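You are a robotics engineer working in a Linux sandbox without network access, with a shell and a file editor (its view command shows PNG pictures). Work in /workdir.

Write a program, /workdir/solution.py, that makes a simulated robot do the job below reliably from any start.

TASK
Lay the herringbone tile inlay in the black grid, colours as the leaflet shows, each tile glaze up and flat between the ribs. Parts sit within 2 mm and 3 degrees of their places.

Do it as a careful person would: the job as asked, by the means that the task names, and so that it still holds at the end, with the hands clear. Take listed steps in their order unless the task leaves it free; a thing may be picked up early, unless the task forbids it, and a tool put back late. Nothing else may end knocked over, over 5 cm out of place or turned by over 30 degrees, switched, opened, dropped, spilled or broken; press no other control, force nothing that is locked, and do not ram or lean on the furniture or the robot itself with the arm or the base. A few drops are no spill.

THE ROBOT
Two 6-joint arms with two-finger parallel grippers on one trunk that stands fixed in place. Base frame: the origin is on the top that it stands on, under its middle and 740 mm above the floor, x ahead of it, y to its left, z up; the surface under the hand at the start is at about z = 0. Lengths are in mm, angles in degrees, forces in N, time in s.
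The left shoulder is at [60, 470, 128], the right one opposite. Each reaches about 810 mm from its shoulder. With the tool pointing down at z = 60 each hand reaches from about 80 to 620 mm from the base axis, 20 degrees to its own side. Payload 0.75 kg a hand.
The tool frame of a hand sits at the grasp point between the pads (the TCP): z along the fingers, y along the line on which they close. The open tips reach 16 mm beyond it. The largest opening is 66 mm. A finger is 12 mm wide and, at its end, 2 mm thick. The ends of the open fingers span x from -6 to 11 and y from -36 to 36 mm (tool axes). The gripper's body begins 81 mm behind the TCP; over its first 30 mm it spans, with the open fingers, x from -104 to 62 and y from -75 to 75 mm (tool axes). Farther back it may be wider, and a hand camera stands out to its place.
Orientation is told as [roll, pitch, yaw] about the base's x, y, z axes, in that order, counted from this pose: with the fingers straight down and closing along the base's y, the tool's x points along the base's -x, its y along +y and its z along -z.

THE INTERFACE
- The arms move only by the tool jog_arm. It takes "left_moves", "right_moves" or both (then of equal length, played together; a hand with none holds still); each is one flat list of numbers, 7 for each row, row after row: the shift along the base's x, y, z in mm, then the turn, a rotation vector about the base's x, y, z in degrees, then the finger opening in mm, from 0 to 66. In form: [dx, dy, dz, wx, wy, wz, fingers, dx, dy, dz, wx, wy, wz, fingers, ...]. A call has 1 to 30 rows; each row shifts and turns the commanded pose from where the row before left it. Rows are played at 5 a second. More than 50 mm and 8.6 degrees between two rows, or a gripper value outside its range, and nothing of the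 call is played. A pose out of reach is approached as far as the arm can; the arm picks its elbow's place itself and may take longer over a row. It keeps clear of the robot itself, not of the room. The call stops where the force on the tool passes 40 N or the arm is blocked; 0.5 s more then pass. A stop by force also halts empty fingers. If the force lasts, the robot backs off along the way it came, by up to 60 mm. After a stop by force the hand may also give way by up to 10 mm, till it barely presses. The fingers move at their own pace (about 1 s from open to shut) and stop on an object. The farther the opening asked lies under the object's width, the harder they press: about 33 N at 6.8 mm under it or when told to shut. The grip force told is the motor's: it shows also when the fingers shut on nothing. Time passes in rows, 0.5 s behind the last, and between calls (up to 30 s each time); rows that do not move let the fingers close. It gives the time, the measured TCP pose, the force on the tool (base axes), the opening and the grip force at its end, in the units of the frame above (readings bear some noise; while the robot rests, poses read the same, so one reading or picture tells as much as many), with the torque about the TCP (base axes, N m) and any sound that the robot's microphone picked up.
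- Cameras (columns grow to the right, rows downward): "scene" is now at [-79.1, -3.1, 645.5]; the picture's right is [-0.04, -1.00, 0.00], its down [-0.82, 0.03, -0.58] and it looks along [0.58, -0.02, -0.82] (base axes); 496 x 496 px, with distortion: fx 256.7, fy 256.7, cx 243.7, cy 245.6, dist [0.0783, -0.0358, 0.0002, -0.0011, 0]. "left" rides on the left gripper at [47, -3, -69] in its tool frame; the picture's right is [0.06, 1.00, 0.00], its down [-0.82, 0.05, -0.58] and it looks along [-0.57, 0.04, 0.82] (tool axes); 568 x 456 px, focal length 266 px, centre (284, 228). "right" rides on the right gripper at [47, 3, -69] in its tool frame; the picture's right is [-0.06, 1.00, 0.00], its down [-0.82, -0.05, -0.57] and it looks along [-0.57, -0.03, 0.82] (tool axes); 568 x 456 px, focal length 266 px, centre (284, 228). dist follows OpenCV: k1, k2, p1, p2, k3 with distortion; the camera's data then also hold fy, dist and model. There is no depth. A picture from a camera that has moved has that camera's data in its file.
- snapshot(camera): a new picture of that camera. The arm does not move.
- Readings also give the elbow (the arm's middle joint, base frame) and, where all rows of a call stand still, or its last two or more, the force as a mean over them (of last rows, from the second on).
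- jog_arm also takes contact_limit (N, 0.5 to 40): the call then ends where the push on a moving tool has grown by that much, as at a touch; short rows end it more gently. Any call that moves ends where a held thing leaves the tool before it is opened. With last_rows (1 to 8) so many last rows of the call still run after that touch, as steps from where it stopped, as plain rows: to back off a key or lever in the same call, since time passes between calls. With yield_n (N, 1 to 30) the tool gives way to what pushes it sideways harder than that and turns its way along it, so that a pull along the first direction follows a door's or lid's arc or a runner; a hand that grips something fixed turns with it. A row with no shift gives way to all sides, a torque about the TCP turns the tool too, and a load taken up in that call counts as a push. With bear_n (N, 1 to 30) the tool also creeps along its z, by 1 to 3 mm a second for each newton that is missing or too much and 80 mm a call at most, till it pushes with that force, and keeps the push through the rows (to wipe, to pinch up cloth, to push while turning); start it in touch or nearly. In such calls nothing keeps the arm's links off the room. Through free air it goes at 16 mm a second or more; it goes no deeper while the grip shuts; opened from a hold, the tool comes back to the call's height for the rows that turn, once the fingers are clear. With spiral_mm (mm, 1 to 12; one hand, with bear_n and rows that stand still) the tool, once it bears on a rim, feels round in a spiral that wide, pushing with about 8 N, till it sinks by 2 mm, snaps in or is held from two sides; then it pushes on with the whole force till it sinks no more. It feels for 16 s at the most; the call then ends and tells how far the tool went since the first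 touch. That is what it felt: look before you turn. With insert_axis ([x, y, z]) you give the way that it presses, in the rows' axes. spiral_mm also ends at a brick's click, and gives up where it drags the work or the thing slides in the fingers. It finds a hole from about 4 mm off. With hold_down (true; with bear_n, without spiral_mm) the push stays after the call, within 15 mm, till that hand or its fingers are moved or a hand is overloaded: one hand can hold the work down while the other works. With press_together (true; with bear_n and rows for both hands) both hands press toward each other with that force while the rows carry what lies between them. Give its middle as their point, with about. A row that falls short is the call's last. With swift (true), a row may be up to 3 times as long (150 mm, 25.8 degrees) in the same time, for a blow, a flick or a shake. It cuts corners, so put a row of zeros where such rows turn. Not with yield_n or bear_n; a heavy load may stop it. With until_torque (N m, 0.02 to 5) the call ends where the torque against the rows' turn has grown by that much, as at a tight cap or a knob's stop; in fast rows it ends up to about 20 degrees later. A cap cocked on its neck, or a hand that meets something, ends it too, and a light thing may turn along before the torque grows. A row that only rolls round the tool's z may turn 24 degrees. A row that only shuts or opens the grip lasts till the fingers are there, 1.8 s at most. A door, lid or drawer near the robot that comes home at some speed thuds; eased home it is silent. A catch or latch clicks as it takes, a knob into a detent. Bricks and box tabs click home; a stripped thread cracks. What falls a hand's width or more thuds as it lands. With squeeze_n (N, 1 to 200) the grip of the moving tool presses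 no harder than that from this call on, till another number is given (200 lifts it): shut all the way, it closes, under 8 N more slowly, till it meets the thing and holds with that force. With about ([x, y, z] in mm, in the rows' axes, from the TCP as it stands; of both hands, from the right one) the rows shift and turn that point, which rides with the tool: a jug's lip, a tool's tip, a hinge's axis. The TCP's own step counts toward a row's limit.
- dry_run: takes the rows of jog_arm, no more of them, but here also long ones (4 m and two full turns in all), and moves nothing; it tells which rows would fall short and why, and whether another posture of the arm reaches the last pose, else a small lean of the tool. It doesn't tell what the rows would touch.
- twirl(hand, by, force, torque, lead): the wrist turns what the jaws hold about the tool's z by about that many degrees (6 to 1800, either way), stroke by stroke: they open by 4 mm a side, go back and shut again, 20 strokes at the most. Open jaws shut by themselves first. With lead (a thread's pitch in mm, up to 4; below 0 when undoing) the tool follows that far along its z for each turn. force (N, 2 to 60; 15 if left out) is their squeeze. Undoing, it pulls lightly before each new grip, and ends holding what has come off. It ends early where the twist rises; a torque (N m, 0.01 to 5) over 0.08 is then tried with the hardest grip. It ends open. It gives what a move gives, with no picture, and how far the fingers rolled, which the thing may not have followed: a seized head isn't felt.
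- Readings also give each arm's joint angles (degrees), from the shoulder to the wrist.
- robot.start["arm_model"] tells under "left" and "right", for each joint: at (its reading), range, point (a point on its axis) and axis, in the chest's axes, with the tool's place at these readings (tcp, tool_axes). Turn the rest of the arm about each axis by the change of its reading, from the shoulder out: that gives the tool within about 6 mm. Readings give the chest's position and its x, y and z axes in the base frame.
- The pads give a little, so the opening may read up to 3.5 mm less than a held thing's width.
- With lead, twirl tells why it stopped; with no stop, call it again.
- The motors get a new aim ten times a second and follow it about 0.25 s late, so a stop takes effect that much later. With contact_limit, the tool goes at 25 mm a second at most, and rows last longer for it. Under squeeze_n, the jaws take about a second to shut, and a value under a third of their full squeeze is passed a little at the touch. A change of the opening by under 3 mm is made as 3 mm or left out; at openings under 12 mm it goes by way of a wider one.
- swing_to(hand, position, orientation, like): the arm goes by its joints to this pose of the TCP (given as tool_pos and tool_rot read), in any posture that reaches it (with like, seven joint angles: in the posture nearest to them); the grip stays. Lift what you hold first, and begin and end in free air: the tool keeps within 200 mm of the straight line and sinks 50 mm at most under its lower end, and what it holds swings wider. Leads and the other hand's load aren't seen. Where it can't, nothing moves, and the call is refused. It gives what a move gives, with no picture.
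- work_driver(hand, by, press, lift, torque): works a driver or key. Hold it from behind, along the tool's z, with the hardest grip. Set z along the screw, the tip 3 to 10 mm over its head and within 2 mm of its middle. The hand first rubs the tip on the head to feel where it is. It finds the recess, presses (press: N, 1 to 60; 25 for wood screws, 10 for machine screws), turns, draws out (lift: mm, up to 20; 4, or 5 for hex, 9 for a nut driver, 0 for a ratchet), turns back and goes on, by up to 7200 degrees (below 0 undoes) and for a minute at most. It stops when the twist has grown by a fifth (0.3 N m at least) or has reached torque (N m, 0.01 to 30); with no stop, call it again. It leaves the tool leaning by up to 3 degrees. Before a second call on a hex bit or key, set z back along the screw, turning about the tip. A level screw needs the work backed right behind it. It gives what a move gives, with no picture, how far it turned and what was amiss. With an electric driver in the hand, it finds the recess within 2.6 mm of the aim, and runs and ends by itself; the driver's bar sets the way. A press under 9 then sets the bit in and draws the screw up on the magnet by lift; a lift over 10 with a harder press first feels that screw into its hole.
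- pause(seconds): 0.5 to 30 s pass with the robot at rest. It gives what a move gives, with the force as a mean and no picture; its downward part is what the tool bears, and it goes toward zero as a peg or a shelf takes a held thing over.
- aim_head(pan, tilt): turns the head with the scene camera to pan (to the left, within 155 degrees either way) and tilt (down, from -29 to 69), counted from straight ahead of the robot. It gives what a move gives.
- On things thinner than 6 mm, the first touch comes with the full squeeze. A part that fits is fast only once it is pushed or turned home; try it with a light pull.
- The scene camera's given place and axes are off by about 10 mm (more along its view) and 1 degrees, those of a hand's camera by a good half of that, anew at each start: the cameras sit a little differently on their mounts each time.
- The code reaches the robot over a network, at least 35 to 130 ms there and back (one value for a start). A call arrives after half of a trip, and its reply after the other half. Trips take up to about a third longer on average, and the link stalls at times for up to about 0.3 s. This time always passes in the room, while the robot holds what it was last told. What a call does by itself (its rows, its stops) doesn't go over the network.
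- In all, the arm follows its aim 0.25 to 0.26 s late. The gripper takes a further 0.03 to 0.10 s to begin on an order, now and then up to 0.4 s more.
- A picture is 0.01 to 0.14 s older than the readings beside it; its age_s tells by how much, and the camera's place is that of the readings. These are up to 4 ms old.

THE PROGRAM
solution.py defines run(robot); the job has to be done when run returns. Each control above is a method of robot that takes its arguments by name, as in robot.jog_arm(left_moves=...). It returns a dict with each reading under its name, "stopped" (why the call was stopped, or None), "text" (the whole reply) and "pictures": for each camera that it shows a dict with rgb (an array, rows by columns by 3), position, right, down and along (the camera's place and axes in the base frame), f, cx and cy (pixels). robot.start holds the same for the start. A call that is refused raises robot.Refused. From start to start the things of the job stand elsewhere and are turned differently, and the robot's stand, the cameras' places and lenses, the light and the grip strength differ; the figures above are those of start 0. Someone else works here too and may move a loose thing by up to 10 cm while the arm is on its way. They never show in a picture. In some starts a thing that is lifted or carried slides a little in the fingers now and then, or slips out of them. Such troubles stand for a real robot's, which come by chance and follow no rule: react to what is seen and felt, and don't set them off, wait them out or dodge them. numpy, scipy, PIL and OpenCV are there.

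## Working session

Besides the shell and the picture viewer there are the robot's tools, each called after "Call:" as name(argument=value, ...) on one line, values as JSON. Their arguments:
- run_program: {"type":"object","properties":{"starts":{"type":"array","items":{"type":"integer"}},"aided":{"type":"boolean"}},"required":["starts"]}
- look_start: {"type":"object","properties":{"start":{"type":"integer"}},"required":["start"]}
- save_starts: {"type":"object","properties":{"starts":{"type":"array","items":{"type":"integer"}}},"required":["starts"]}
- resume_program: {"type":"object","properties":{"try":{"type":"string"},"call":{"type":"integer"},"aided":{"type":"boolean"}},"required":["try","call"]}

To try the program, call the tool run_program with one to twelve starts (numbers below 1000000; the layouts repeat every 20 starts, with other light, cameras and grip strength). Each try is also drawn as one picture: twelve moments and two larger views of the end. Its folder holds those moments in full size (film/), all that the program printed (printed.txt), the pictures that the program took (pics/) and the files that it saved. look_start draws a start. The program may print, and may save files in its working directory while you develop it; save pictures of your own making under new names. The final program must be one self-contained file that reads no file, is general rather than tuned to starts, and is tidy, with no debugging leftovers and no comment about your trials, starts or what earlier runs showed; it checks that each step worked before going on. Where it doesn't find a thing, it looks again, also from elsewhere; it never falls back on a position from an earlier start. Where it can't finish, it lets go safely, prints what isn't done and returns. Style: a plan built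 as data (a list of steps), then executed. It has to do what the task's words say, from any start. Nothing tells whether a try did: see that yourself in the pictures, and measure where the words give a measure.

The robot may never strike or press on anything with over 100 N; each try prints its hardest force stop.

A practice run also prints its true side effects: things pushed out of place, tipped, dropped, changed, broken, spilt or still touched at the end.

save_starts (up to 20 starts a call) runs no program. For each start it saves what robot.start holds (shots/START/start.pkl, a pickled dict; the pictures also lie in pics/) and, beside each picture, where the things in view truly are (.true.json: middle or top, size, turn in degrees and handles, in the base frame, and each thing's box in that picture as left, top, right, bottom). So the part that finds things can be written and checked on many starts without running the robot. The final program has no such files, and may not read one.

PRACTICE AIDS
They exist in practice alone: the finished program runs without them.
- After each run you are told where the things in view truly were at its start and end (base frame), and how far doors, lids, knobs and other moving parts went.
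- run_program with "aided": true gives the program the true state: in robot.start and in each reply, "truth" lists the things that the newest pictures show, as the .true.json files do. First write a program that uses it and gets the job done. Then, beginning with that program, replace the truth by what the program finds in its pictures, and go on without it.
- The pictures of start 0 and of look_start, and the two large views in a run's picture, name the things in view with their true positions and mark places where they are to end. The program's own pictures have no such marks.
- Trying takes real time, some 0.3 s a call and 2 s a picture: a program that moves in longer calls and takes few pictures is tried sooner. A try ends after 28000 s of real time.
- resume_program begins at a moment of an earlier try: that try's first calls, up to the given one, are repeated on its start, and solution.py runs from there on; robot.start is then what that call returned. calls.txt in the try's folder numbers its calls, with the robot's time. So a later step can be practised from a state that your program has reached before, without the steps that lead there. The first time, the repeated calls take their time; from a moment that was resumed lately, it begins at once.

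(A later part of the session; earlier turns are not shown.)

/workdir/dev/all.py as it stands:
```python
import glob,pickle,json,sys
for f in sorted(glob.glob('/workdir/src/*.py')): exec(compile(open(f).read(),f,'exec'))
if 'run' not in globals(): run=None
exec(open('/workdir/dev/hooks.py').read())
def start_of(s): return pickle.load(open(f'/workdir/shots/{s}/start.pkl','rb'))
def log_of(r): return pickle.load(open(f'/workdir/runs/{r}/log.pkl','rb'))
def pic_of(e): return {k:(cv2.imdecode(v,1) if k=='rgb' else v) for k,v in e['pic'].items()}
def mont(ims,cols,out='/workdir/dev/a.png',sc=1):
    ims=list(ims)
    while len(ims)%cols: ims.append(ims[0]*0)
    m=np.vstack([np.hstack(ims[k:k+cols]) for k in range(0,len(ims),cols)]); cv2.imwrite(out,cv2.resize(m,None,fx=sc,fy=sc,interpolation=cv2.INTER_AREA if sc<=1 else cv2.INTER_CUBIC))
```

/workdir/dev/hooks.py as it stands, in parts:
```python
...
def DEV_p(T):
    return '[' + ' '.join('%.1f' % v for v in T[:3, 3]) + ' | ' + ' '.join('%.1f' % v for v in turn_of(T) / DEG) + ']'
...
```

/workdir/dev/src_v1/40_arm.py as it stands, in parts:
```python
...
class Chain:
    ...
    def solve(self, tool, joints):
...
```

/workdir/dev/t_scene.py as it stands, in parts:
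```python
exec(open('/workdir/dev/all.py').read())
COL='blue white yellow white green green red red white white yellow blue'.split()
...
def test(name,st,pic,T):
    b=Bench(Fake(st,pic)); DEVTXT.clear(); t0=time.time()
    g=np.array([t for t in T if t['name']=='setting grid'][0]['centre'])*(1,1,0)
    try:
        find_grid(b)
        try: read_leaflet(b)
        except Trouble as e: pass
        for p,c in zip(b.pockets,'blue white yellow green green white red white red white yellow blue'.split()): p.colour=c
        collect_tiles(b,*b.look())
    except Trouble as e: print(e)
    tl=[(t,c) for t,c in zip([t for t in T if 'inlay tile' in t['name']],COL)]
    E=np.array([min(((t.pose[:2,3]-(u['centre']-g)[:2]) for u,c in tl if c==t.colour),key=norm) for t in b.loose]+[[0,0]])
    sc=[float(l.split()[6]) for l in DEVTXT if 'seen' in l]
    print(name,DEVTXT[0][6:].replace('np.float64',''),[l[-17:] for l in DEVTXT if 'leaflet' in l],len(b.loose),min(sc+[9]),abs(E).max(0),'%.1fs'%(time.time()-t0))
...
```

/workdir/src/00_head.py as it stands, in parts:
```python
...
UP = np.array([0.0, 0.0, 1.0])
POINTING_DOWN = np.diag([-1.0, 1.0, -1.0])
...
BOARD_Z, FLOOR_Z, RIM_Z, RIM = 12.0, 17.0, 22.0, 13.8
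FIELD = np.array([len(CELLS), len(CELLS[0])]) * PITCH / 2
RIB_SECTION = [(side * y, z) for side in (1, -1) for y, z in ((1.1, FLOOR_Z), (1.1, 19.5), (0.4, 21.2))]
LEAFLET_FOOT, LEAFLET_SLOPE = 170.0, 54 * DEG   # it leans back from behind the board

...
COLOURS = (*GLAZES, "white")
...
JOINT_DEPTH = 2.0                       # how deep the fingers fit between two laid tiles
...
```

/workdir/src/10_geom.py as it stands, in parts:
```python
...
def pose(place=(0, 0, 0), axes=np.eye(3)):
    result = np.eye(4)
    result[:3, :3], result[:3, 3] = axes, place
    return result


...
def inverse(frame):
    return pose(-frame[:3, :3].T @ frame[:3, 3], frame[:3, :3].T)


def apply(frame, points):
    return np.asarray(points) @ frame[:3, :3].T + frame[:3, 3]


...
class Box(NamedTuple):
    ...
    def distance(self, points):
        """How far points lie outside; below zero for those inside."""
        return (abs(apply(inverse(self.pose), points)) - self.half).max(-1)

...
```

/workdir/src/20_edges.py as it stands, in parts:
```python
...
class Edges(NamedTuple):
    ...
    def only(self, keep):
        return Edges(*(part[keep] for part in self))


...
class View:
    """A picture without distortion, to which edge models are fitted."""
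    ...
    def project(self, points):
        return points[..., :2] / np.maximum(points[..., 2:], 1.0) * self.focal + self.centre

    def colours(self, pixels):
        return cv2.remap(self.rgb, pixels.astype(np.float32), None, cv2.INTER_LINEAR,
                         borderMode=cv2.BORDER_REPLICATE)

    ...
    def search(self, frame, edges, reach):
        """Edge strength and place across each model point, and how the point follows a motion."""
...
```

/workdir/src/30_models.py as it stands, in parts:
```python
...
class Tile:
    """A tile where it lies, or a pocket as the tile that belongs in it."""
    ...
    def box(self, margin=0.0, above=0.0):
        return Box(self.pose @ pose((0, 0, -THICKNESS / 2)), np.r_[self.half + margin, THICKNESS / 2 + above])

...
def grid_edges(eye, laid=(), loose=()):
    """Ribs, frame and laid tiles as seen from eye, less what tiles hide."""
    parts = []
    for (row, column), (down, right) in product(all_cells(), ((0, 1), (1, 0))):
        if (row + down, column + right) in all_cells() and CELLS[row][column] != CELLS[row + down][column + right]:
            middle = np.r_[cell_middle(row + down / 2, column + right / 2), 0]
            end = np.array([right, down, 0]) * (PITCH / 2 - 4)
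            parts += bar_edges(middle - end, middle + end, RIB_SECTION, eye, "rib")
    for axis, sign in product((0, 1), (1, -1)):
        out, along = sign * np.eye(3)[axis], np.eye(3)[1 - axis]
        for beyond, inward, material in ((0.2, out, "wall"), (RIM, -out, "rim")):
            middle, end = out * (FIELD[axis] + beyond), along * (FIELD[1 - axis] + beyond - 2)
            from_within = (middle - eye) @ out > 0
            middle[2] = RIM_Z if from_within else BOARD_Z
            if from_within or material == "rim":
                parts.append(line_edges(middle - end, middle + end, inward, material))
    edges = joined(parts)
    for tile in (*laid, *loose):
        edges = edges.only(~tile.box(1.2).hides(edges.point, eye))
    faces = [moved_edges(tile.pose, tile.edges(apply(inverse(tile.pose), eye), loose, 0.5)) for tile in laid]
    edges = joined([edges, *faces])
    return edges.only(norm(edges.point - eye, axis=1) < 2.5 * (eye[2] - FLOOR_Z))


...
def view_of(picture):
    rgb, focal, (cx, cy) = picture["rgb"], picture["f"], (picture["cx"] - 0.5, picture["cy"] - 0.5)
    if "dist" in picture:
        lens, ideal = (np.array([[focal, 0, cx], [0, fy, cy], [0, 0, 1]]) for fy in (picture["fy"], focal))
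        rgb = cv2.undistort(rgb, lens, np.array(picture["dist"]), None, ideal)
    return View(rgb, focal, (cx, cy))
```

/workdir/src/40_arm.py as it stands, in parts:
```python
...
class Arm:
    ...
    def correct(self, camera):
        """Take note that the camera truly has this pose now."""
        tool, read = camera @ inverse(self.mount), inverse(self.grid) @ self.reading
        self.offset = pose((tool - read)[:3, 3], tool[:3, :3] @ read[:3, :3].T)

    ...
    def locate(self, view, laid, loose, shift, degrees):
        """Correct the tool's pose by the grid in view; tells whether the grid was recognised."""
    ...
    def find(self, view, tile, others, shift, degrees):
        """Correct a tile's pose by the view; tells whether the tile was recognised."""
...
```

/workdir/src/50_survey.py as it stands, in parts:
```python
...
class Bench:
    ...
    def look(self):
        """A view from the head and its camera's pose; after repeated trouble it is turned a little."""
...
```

```bash
cd /workdir && cat > dev/tmp.py <<'E'
exec(open('/workdir/dev/all.py').read())
L=log_of(sys.argv[1]); last={}
for e in L:
    if e['k']=='view':
        for u in e['truth'] or []:
            if u['name'] in('setting grid','tile work board'):
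                v=(u['centre'],u['yaw'])
                if last.get(u['name'])!=v: print(e['n'],u); last[u['name']]=v
        seen=[u['name'][:3] for u in e['truth']]
        if 'set' in seen: lastseen=e['n']
print(lastseen)
for e in L:
    if e['k']=='view' and e['n']>32:
        us=[u for u in e['truth'] if 'tile' in u['name'] and norm(np.subtract(u['centre'],(385,74,23)))<4]
        if us and us[0]['centre']!=last.get('D'): last['D']=us[0]['centre']; print(e['n'],us[0]['centre'])
E
python3 dev/tmp.py 011_start1; grep -E "BAD" runs/011_start1/log.txt | cut -c1-150
```

```text
3 {'name': 'setting grid', 'centre': [385.0, -30.0, 17.0], 'size': [288.0, 236.0, 10.0], 'yaw': -90.0, 'tilt': 0, 'foot_top_z': [12.0, 22.0]}
3 {'name': 'tile work board', 'centre': [375.0, -30.0, 10.0], 'size': [800.0, 340.0, 20.0], 'yaw': -90.0, 'tilt': 0, 'foot_top_z': [0.0, 20.0]}
33 {'name': 'setting grid', 'centre': [386.0, -31.0, 17.0], 'size': [288.0, 236.0, 10.0], 'yaw': -90.0, 'tilt': 0, 'foot_top_z': [12.0, 22.0]}
81 {'name': 'setting grid', 'centre': [385.0, -31.0, 17.0], 'size': [288.0, 236.0, 10.0], 'yaw': -90.0, 'tilt': 0, 'foot_top_z': [12.0, 22.0]}
95 {'name': 'setting grid', 'centre': [386.0, -29.0, 17.0], 'size': [288.0, 236.0, 10.0], 'yaw': -90.0, 'tilt': 0, 'foot_top_z': [12.0, 22.0]}
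128
33 [385.0, 74.0, 23.0]
95 [386.0, 75.0, 23.0]
114 [387.0, 75.0, 23.0]
c115 v37 locate BAD 0.72 0.18 n222 offset [-1.4 -4.4 2.1 | 0.9 -1.8 2.3]
c115 v37 locate BAD 0.72 0.17 n222 offset [-1.4 -4.4 2.1 | 0.9 -1.8 2.3]
c132 v42 locate BAD 0.68 0.24 n178 offset [-1.4 -4.4 2.1 | 0.9 -1.8 2.3]
c132 v42 locate BAD 0.68 0.23 n176 offset [-1.4 -4.4 2.1 | 0.9 -1.8 2.3]
c150 v47 locate BAD 0.73 0.24 n206 offset [-1.4 -4.4 2.1 | 0.9 -1.8 2.3]
c150 v47 locate BAD 0.73 0.24 n206 offset [-1.4 -4.4 2.1 | 0.9 -1.8 2.3]
c169 v52 locate BAD 0.84 0.20 n213 offset [-1.4 -4.4 2.1 | 0.9 -1.8 2.3]
c169 v52 locate BAD 0.77 0.12 n197 offset [-1.4 -4.4 2.1 | 0.9 -1.8 2.3]
c189 v57 locate BAD 0.74 0.17 n226 offset [-1.4 -4.4 2.1 | 0.9 -1.8 2.3]
c189 v57 locate BAD 0.73 0.16 n224 offset [-1.4 -4.4 2.1 | 0.9 -1.8 2.3]
c233 v68 locate BAD 0.77 0.13 n167 offset [-1.4 -4.4 2.1 | 0.9 -1.8 2.3]
c356 v106 locate BAD 0.55 0.49 n87 offset [-1.0 -6.6 -1.6 | 1.6 -0.9 -3.1]
c356 v106 locate BAD 0.59 0.41 n92 offset [-1.0 -6.6 -1.6 | 1.6 -0.9 -3.1]
```

```bash
cd /workdir && cat dev/show.py dev/crop.py; python3 dev/show.py 011_start1 1 3 37 42 52 68 71 106
```

```text
import sys,pickle,cv2,numpy as np
# show.py run scale cols view numbers
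L={e['n']:e for e in pickle.load(open('runs/'+sys.argv[1]+'/log.pkl','rb')) if e['k']=='view'}
sc=float(sys.argv[2]);cols=int(sys.argv[3]);ims=[]
for n in sys.argv[4:]:
    e=L[int(n.rstrip('r'))];im=cv2.imdecode(e['pic']['rgb'],1)[...,::-1].copy()
    if e['side'] is None: im=cv2.resize(im,(568,568))[56:512].copy()
    elif not n.endswith('r'):
      for px,found,_ in e['fits']:
        for a,f in zip(px,found): cv2.circle(im,tuple(np.round(a*8).astype(int).tolist()),8,(0,255,0) if f else (255,0,255),-1,cv2.LINE_AA,3)
    cv2.putText(im,n,(4,450),0,.7,(0,255,255),2);ims.append(im)
while len(ims)%cols: ims.append(ims[0]*0)
m=np.vstack([np.hstack(ims[k:k+cols]) for k in range(0,len(ims),cols)]); cv2.imwrite('dev/a.png',cv2.resize(m,None,fx=sc,fy=sc,interpolation=cv2.INTER_AREA if sc<1 else cv2.INTER_CUBIC))
import sys,pickle,cv2,numpy as np
# crop.py scale cols w h  run:view[r]:x:y ...
sc=int(sys.argv[1]);cols=int(sys.argv[2]);w=int(sys.argv[3]);h=int(sys.argv[4]);ims=[];C={}
for s in sys.argv[5:]:
    r,n,x,y=s.split(':');x=int(x);y=int(y)
    if r not in C: C[r]={e['n']:e for e in pickle.load(open('runs/'+r+'/log.pkl','rb')) if e['k']=='view'}
    e=C[r][int(n.rstrip('r'))];im=cv2.imdecode(e['pic']['rgb'],1)[y:y+h,x:x+w,::-1].copy(); im=cv2.resize(im,None,fx=sc,fy=sc,interpolation=cv2.INTER_CUBIC)
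    if not n.endswith('r'):
      for px,found,_ in e['fits']:
        for a,f in zip(px,found): cv2.circle(im,tuple(np.round(((a-(x,y)+.5)*sc-.5)*8).astype(int).tolist()),12,(0,255,0) if f else (255,0,255),-1,cv2.LINE_AA,3)
    ims.append(im)
while len(ims)%cols: ims.append(ims[0]*0)
cv2.imwrite('dev/a.png',np.vstack([np.hstack(ims[k:k+cols]) for k in range(0,len(ims),cols)]))
```

View /workdir/dev/a.png

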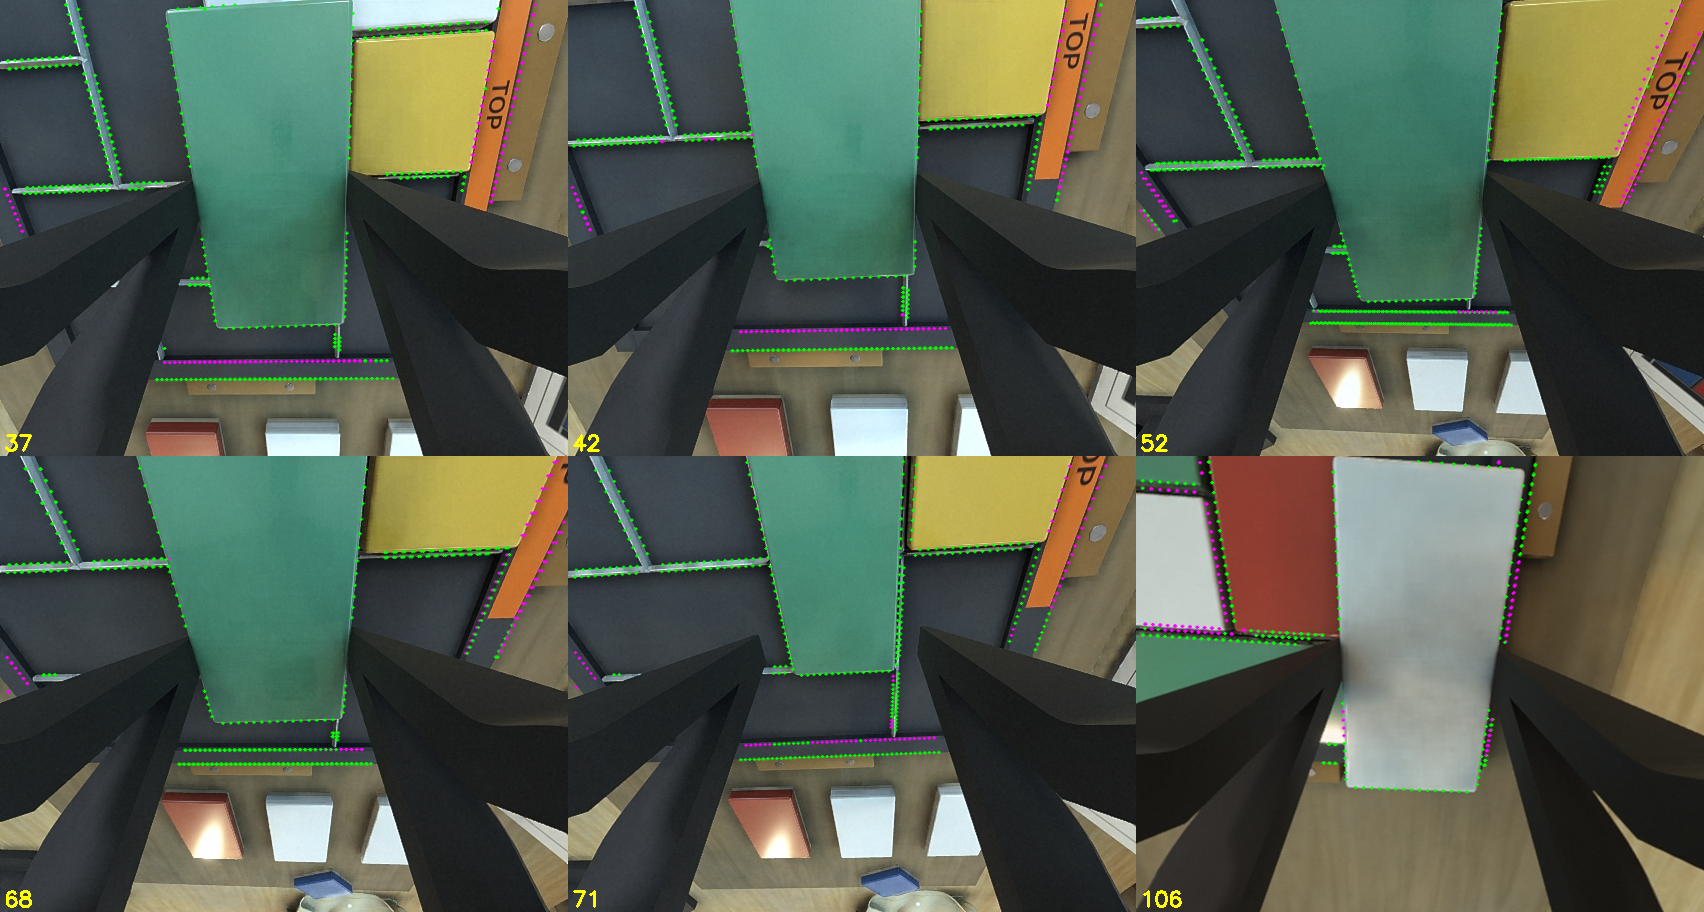

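```bash
cd /workdir && R=011_start1; python3 dev/crop.py 4 3 140 110 $R:37:420:20 $R:37:0:160 $R:37:280:300 $R:42:400:100 $R:106:0:100 $R:106:330:90; python3 - <<'E'
exec(open('/workdir/dev/all.py').read())
for e in log_of('011_start1'):
    if e['k']=='view' and e['n'] in (37,106): print(e['side'],{k:v for k,v in e['pic'].items() if k!='rgb'}, DEV_p(e['mount']))
E
```

```text
right {'position': array([414. , -36.1, 143.1]), 'right': array([ 1.  , -0.09, -0.05]), 'down': array([-0.07, -0.94,  0.35]), 'along': array([-0.07, -0.34, -0.94]), 'f': 266.4, 'cx': 284.0, 'cy': 228.0, 'age_s': 0.096} [43.5 6.7 -63.3 | -27.0 -28.9 90.0]
left {'position': array([310. ,  30.4, 148.7]), 'right': array([-0.99, -0.11,  0.03]), 'down': array([-0.1 ,  0.95,  0.3 ]), 'along': array([-0.06,  0.29, -0.95]), 'f': 266.4, 'cx': 284.0, 'cy': 228.0, 'age_s': 0.076} [46.3 -2.3 -60.9 | -28.1 -26.5 83.4]
```

View /workdir/dev/a.png

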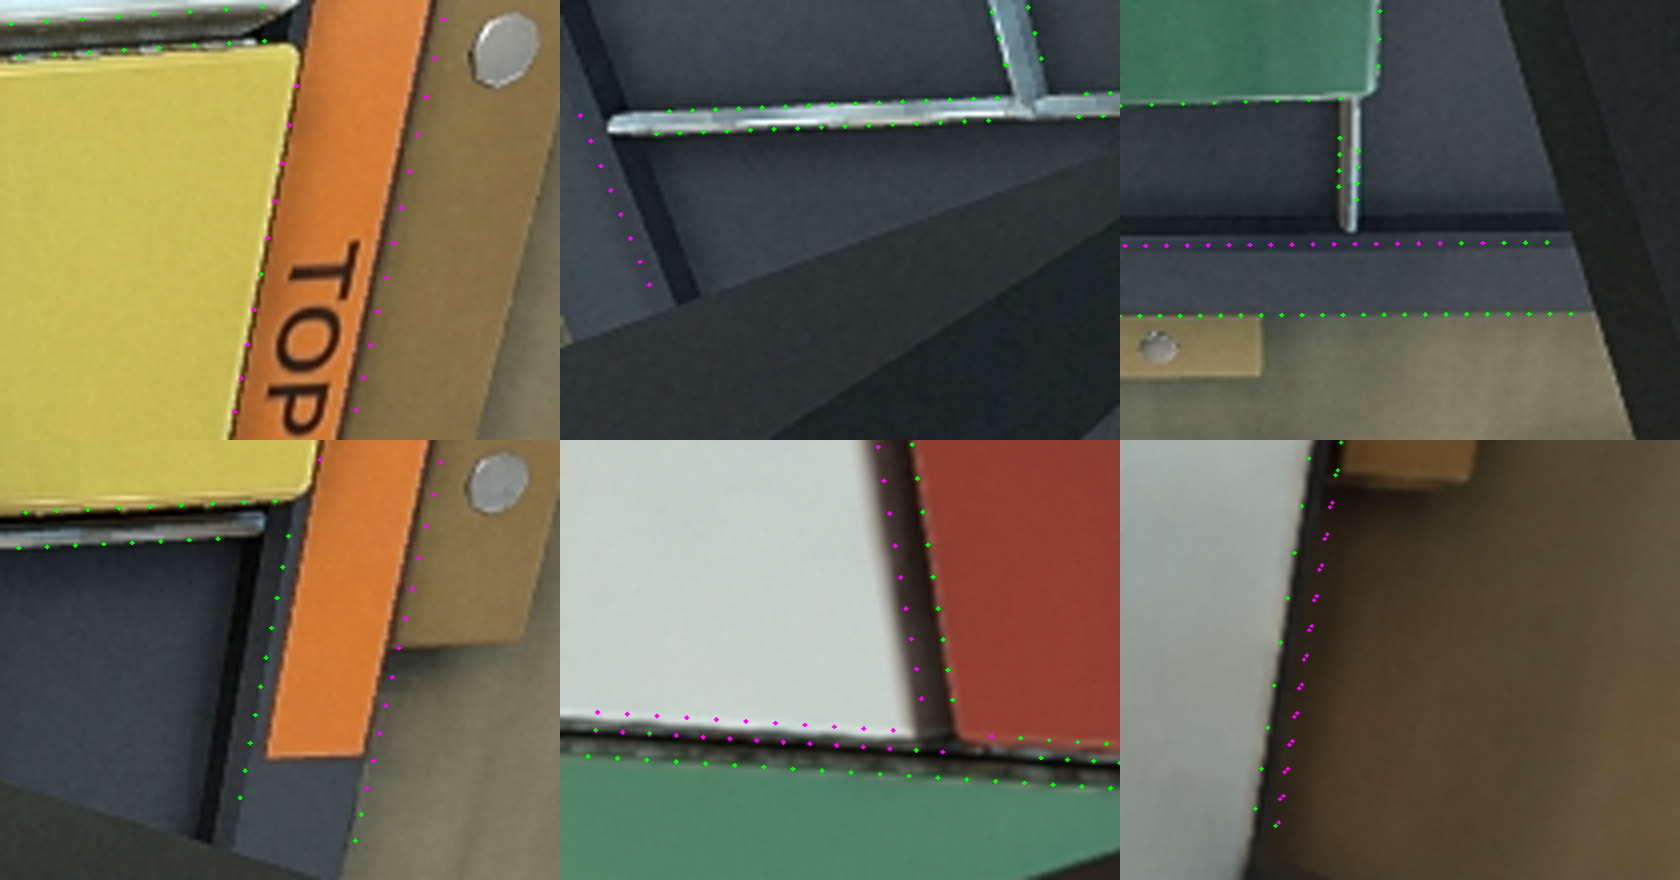

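```bash
cd /workdir
cat > dev/tmp.py <<'E'
exec(open('/workdir/dev/all.py').read())
# wall profile: for each view, brightness against the height on the plane FIELD-1.1, by view slope
rows=[]
for e in log_of('011_start1'):
    if e['k']!='view' or not e['side']: continue
    for j,f in zip(e['jobs'],e['fits']):
        if j['kind']!='locate' or len(j['a'])>7: continue
        v=view_of(pic_of(e)); fr=f[2]; eye=inverse(fr)[:3,3]
        v.rgb=pic_of(e)['rgb'].astype('f4')
        E=grid_edges(eye,[Tile(*t) for t in j['a']],[Tile(*t) for t in j['b']]); E=E.only(E.material=='wall')
        px=v.project(apply(fr,E.point)); keep=np.array([norm(f[0]-p,axis=1).min()<1.5 for p in px],bool)
        E=E.only(keep)
        for d in np.unique(E.inward,axis=0):
            F=E.only((E.inward==d).all(1))
            if len(F.point)<8: continue
            s=np.arange(-12,6,0.05)
            P=F.point[:,None]+s[:,None]*d
            prof=np.median(v.colours(v.project(apply(fr,P))),0)
            slope=(F.point[0]-eye)@d/(eye[2]-22)
            rows.append((slope,prof/np.median(prof)*110))
        break
im=np.zeros((800,360,3),'u1')
for sl,p in rows:
    y=int(sl*400)
    if y<790: im[y:y+8]=np.clip(p,0,255)[:,::-1]
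im=cv2.resize(im,None,fx=2,fy=1)
for k in range(-12,6): cv2.line(im,((k+12)*40,0),((k+12)*40,10 if k else 800),(0,255,0),1)
cv2.imwrite('dev/a.png',im)
E
python3 dev/tmp.py
```

```text
(no output)
```

View /workdir/dev/a.png

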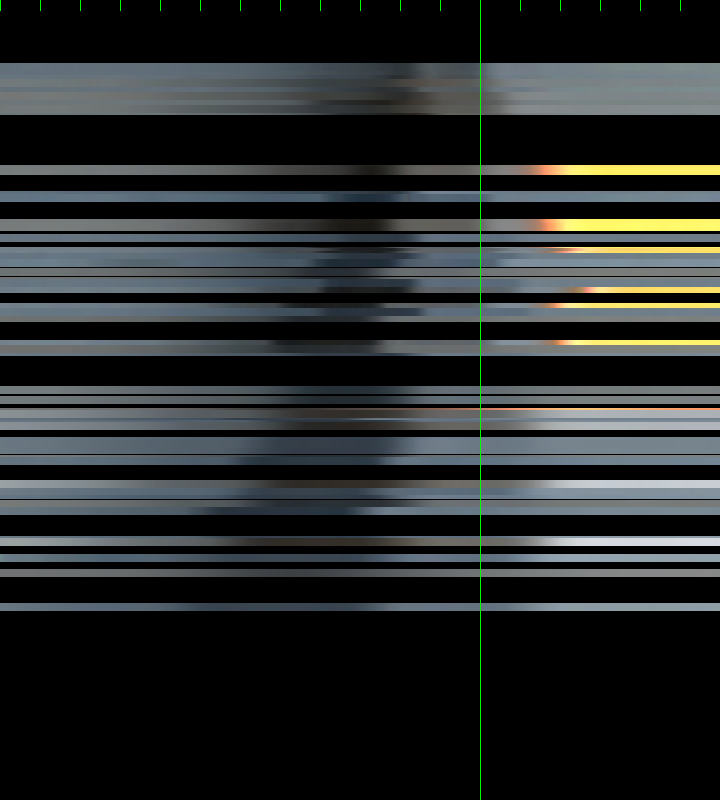

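```bash
cd /workdir && python3 - <<'E'
p='src/30_models.py'; s=open(p).read()
s=s.replace('''        for beyond, inward, material in ((0.2, out, "wall"), (RIM, -out, "rim")):
            middle, end = out * (FIELD[axis] + beyond), along * (FIELD[1 - axis] + beyond - 2)
            from_within = (middle - eye) @ out > 0
            middle[2] = RIM_Z if from_within else BOARD_Z
''','''        for (beyond, top), inward, material in ((WALL, out, "wall"), ((RIM, RIM_Z), -out, "rim")):
            middle, end = out * (FIELD[axis] + beyond), along * (FIELD[1 - axis] + beyond - 2)
            from_within = (middle - eye) @ out > 0
            middle[2] = top if from_within else BOARD_Z
''')
open(p,'w').write(s)
p='src/00_head.py'; s=open(p).read()
s=s.replace('''LEAFLET_FOOT,''','''WALL = (-1.1, 20.5)                             # top of the frame's dark inner face, from the field's edge
LEAFLET_FOOT,''',1)
open(p,'w').write(s)
E
cat > dev/replay.py <<'E'
# replay(run) yields (entry, job, view, fit/ok) re-running the logged vision jobs with the current code
exec(open('/workdir/dev/all.py').read())
class RArm(Arm):
    def __init__(s,e,j):
        s.side=e['side']; s.mount=e['mount']; s.gap=e['gap']; s.grid=j['grid']; s.reading=j['reading']; s.offset=np.eye(4); s.e=e
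        s.correct(j['tool']@s.mount)
    def snapshot(s): return view_of(pic_of(s.e))
_fit=View.fit
def fit2(s,*a,**k):
    s.result=_fit(s,*a,**k); return s.result
View.fit=fit2
def replay(run,kinds=('locate','find'),only=None,steps=None):
    for e in log_of(run):
        if e['k']!='view' or not e['side'] or (only and e['n'] not in only): continue
        seen=set()
        for j in e['jobs']:
            if j['kind'] not in kinds or j['kind'] in seen or (steps and j['step'] not in steps): continue
            seen.add(j['kind'])
            arm=RArm(e,j); v=arm.look(); A=[Tile(*t) for t in j['a']]; B=[Tile(*t) for t in j['b']]; v.last=None
            if j['kind']=='locate': ok=arm.locate(v,A,B,j['shift'],j['degrees']); t=None
            else: t=Tile(*j['tile']); ok=arm.find(v,t,A,j['shift'],j['degrees'])
            yield e,j,arm,v,t,ok
def draw(v,e):
    im=pic_of(e)['rgb'][...,::-1].copy()
    if v.last:
        frame,edges,place,found,st,miss=v.last
        for a,f in zip(v.project(apply(frame,edges.point)),found): cv2.circle(im,tuple(np.round(a*8).astype(int).tolist()),8,(0,255,0) if f else (255,0,255),-1,cv2.LINE_AA,3)
    cv2.putText(im,str(e['n']),(4,450),0,.7,(0,255,255),2); return im
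E
cat > dev/bundle.py <<'E'
exec(open('/workdir/dev/replay.py').read())
names={}; rows=[]
def ix(n): return names.setdefault(n,len(names))
stats={}
for run in sys.argv[1:]:
  for e,j,arm,v,t,ok in replay(run,('locate',)):
    if v.result.share<0.55 or j['shift']>10: continue
    frame=v.result.pose; eye=inverse(frame)[:3,3]; edges=v.last[1]
    st,pl,gain=v.search(frame,edges,4); w=st/(1+(pl/3)**2); b=w.argmax(1); r=np.arange(len(b)); st=st[r,b]; pl=pl[r,b]
    A=[Tile(*t) for t in j['a']]; R=[]
    for i in range(len(b)):
        m=edges.material[i]; stats.setdefault(m,[]).append((st[i]>0.2,v.last[3][i]))
        if st[i]<0.3: continue
        lat=np.cross(UP,edges.along[i]); lat*=-np.sign(lat@edges.inward[i])   # away from material
        near=(eye-edges.point[i])@lat>0
        c=m+('-near' if near else '-far'); d={}
        d[ix(c+' out')]=gain[i,:3]@lat; d[ix(('tile'+c[len(m):] if m in COLOURS else c)+' z')]=gain[i,2]
        if m in COLOURS:
            k=np.argmin([a.box().distance(edges.point[i]) for a in A])
            d[ix(f'_{run}{k}x')]=gain[i,0]; d[ix(f'_{run}{k}y')]=gain[i,1]
        R.append((gain[i],d,pl[i]))
    rows.append(R)
N=len(names); x=np.zeros(N); pri=np.array([1/.4**2*20 if n[0]=='_' else 1e6 if n=='rim-far z' else 5 for n in names])
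V=[]
for R in rows:
    G=np.array([r[0] for r in R]); D=np.zeros((len(R),N)); y=np.array([r[2] for r in R])
    for i,r in enumerate(R):
        for k,g in r[1].items(): D[i,k]=g
    V.append([G,D,y,np.ones(len(y))])
for it in range(8):
    H=np.diag(pri); g=np.zeros(N)
    for G,D,y,w in V:
        S=np.linalg.inv(G.T*w@G+1e-2*np.eye(6)); GD=G.T*w@D
        H=H+D.T*w@D-GD.T@S@GD; g+=D.T*w@y-GD.T@S@(G.T*w@y)
    x=np.linalg.solve(H,g); res=[]
    for u in V:
        G,D,y,w=u; p=np.linalg.solve(G.T*w@G+1e-2*np.eye(6),G.T*w@(y-D@x)); r=y-D@x-G@p; u[3]=1/(1+(r/.8)**2); res+=list(r)
C=np.sqrt(np.diag(np.linalg.inv(H)))*2
for n in sorted(names):
    if n[0]!='_': print(f'{n:18s}{x[names[n]]:6.2f} +-{C[names[n]]:.2f}')
print('median res',np.median(np.abs(res)),len(V)); print({str(m):(len(s),np.mean(s,0).round(2).tolist()) for m,s in stats.items()})
E
python3 dev/bundle.py 011_start1
```

```text
blue-far out        0.24 +-0.13
blue-near out      -0.04 +-0.19
green-far out       0.04 +-0.06
green-near out     -0.05 +-0.10
red-far out        -0.10 +-0.06
red-near out        0.25 +-0.09
rib-far out        -0.11 +-0.04
rib-far z           1.13 +-0.16
rib-near out        0.04 +-0.04
rib-near z          1.14 +-0.16
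rim-far out         0.29 +-0.09
rim-far z          -0.00 +-0.00
tile-far z          0.90 +-0.14
tile-near z         1.18 +-0.17
wall-near out      -0.03 +-0.09
wall-near z         1.03 +-0.11
white-far out      -0.02 +-0.07
white-near out     -0.00 +-0.06
yellow-far out      0.06 +-0.07
yellow-near out     0.12 +-0.12
median res 0.20836669779134676 57
{'rib': (4119, [0.99, 0.96]), 'wall': (1689, [0.96, 0.88]), 'rim': (3407, [0.96, 0.83]), 'blue': (194, [1.0, 0.7]), 'white': (1719, [0.99, 0.91]), 'yellow': (613, [0.83, 0.73]), 'green': (1198, [0.99, 0.86]), 'red': (1006, [1.0, 0.86])}
```

```bash
cd /workdir && awk -F'[c ]' '$2>=189 && $2<=232' runs/011_start1/log.txt | grep -vE "seen|route.*->[F-L]" | cut -c1-170; cat dev/steps.py; python3 dev/steps.py 011_start1 198 218
```

```text
c189 v57 find long green tile 1.00 1.00 n64 d [-0.1 -0.1 0.2 | 0.0 -0.3 -0.0]
c189 v57 hold [0.1 -0.0 0.2 | -0.3 0.3 0.0] gap 48.0
c189 v57 locate BAD 0.74 0.17 n226 offset [-1.4 -4.4 2.1 | 0.9 -1.8 2.3]
c189 v57 locate BAD 0.73 0.16 n224 offset [-1.4 -4.4 2.1 | 0.9 -1.8 2.3]
c194 v57 == survey
c197 v58 route long green tile [-105. -222.] r ->E lean 0 shift 0 ext 334,561 roll 45,39 cost 34
c197 v58 == sight
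c199 v59 sight 0.86 [-2.0 -2.0 0.0 | 0.0 0.0 0.0]
c199 v59 find long green tile 1.00 1.00 n76 d [-2.1 1.0 1.2 | -0.3 0.8 -0.4]
c199 v59 == pick
c200 v59 settle 0 0.76 ext 338 2.0 3.0
c201 v60 find long green tile 0.94 0.78 n73 d [0.1 0.6 0.5 | -0.3 0.1 -0.1]
c205 v60 settle 2 6.00 ext 337 2.0 0.9
c205 v60 TROUBLE pick: the fingers do not get down beside the long green tile
c207 v60 == survey
c210 v61 route long green tile [-102. -222.] r ->E lean 20 shift 0 ext 287,504 roll 75,52 cost 65
c210 v61 == sight
c212 v62 sight 0.75 [-2.0 4.0 0.0 | 0.0 0.0 0.0]
c212 v62 find long green tile 1.00 1.00 n72 d [0.1 0.9 -0.2 | -0.0 0.7 0.1]
c212 v62 == pick
c213 v62 settle 0 0.62 ext 289 2.0 3.0
c214 v63 find long green tile 1.00 1.00 n78 d [0.3 0.1 0.6 | -0.2 -0.1 0.0]
c218 v63 settle 2 7.36 ext 286 2.0 0.9
c218 v63 TROUBLE pick: the fingers do not get down beside the long green tile
c220 v63 == survey
c223 v64 route long green tile [ -99. -219.] r ->E lean 0 shift 20 ext 323,541 roll -132,-139 cost 67
c223 v64 == sight
c225 v65 sight 0.80 [8.0 -4.0 0.0 | 0.0 0.0 0.0]
c225 v65 find long green tile 1.00 1.00 n71 d [-0.6 -0.9 0.8 | 0.3 0.2 -0.4]
c225 v65 == pick
c226 v65 settle 0 0.65 ext 319 2.0 3.0
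c227 v66 find long green tile 1.00 1.00 n64 d [0.3 -0.9 0.4 | 0.4 -0.0 -0.3]
c228 v66 settle 0 0.59 ext 313 2.0 0.9
c231 v67 find long green tile 1.00 1.00 n50 d [-0.6 0.0 1.2 | 0.2 0.8 0.0]
c231 v67 hold [-0.6 0.0 1.2 | 0.2 0.8 0.0] gap 48.0
c231 v67 == carry
import sys,pickle,numpy as np
np.set_printoptions(precision=2,suppress=True,linewidth=200,floatmode='fixed',sign=' ')
for e in pickle.load(open('runs/'+sys.argv[1]+'/log.pkl','rb')):
    if e['k']=='call' and 'way' in e and int(sys.argv[2])<=e['n']<=int(sys.argv[3]):
        print(e['n'],e['rows'],'%.1f'%e['t'],''.join('-0+'[int(np.sign(w))+1] for w in e['way']),np.degrees(e['short']),np.degrees(e['leads'][:,:3].T.ravel()),'el%.0f'%np.degrees(e['q'][2]))
198 21 368.6 -+-+-+ [-0.02  0.03  0.16  0.19  0.11 -0.43] [-0.08  0.36 -2.29 -0.26 -0.83  0.08] el110
200 6 370.8 ++++-- [-0.23  0.23 -0.01  0.27  0.23 -0.13] [-0.09  0.35 -2.30 -0.26 -0.79  0.09] el112
202 6 372.8 -+++-- [ 0.00  0.64  0.41  0.01 -0.58  0.36] [-0.13  0.29 -2.29 -0.21 -0.79  0.08] el113
203 1 373.5 0+000+ [ 0.01  0.92  0.02  0.00 -0.00  0.29] [-0.13  0.29 -2.30 -0.23 -0.80  0.07] el113
204 1 374.3 0+000+ [ 0.00  0.94  0.00  0.00  0.00  0.23] [-0.13  0.29 -2.25 -0.08 -0.80  0.06] el113
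205 1 375.0 0+000+ [ 0.05  0.64  0.43 -0.06 -0.63  0.32] [-0.14  0.28 -2.20  0.06 -0.81  0.06] el113
207 6 378.3 ----++ [ 0.10 -0.12  0.48 -0.01 -0.36 -0.20] [-0.13  0.29 -2.15  0.19 -0.73  0.13] el110
208 20 383.1 +--++- [ 0.33  0.48 -0.09 -0.20 -0.09  0.22] [-0.13  0.28 -2.17  0.16 -0.74  0.12] el106
211 21 391.8 -+---+ [-0.05 -0.18  0.20 -0.04 -0.11 -0.15] [-0.10  0.37 -2.07  0.18 -0.77  0.10] el120
213 6 393.9 -++--+ [ 0.10 -0.04  0.06  0.19  0.15 -0.35] [-0.11  0.35 -2.12  0.10 -0.72  0.11] el123
215 6 396.0 +++--+ [-0.06  0.90  0.38  0.18 -0.36 -0.10] [-0.09  0.36 -2.14  0.06 -0.73  0.11] el124
216 1 396.8 0+0++- [ 0.07  0.97  0.37 -0.06 -0.28  0.37] [-0.09  0.35 -2.17  0.03 -0.74  0.10] el123
217 1 397.6 0++0-+ [-0.07  0.88  0.37  0.29 -0.20 -0.32] [-0.09  0.35 -2.12  0.16 -0.67  0.16] el124
218 1 398.3 0++0-0 [ 0.03  0.84  0.41  0.10 -0.12 -0.16] [-0.10  0.33 -2.08  0.29 -0.64  0.25] el124
```

```bash
cd /workdir && python3 dev/show.py 011_start1 1 3 60 63 66 && python3 - <<'E'
exec(open('/workdir/dev/all.py').read())
L=log_of('011_start1')
for e in L:
    if e['k']=='call' and (198<=e['n']<=206 or 211<=e['n']<=219 or 226<=e['n']<=229): print(e['n'],e['gap'],DEV_p(e['reading']@pose(axes=POINTING_DOWN)),(e['aim']-e['reading'])[:3,3],e['F'])
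E
```

```text
198 56.9 [282.1 -250.4 72.8 | 0.9 1.8 88.5] [3.93 3.81 3.48] [-1.3, -2.4, -0.2]
200 56.9 [283.4 -255.2 47.2 | 0.0 2.0 87.6] [ 0.76 -0.69 -0.86] [0.3, 0.8, 2.0]
202 55.8 [282.9 -254.2 38.6 | -0.5 1.8 87.4] [-0.79 -0.36 -4.87] [-3.4, -4.6, 19.3]
203 56.2 [282.9 -254.1 38.6 | -0.5 1.8 87.3] [ 1.31  0.79 -2.99] [-6.0, -4.4, 15.9]
204 56.2 [282.9 -254.1 38.6 | -0.5 1.8 87.3] [ 1.22  0.8  -3.4 ] [-6.6, -4.7, 14.1]
205 56.2 [283.0 -253.9 38.8 | -0.6 2.4 87.3] [ 1.04  0.53 -3.97] [-5.6, -5.5, 15.1]
206 56.2 [283.1 -253.8 38.8 | -0.6 2.4 87.3] [ 0.94  0.43 -3.97] [-4.9, -5.7, 15.3]
211 56.9 [285.2 -257.2 72.1 | 16.0 -13.7 87.1] [4.08 3.8  3.73] [-2.3, -1.4, -0.2]
213 56.9 [279.8 -258.1 45.2 | 15.5 -13.4 87.4] [-0.02 -0.16 -0.65] [0.7, 0.1, 1.6]
215 55.8 [281.7 -256.8 39.0 | 15.5 -14.5 87.3] [-1.11 -2.53 -6.87] [-5.1, -4.8, 21.1]
216 56.2 [281.8 -256.6 39.2 | 15.5 -14.0 87.3] [-0.17 -1.72 -5.36] [-4.8, -3.2, 16.2]
217 56.2 [282.0 -256.6 39.0 | 15.5 -14.3 87.4] [-1.9  -3.08 -7.32] [-2.3, -1.3, 19.2]
218 56.2 [282.2 -256.4 38.9 | 15.5 -14.6 87.5] [-2.59 -3.64 -7.92] [-4.7, -4.4, 21.2]
219 56.2 [282.4 -256.0 38.7 | 15.5 -14.7 87.6] [-2.79 -4.04 -7.72] [-3.1, -1.3, 19.2]
226 56.9 [282.4 -283.8 44.8 | -2.3 0.6 -92.7] [ 0.83 -0.49 -0.84] [0.8, 0.4, 1.6]
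228 56.9 [280.6 -283.8 32.9 | -2.0 0.3 -92.4] [ 0.64  0.51 -1.33] [1.1, 0.2, 2.8]
229 48.0 [280.4 -283.8 31.9 | -1.8 0.1 -92.5] [ 0.84  0.51 -0.33] [1.6, 0.6, 8.6]
```

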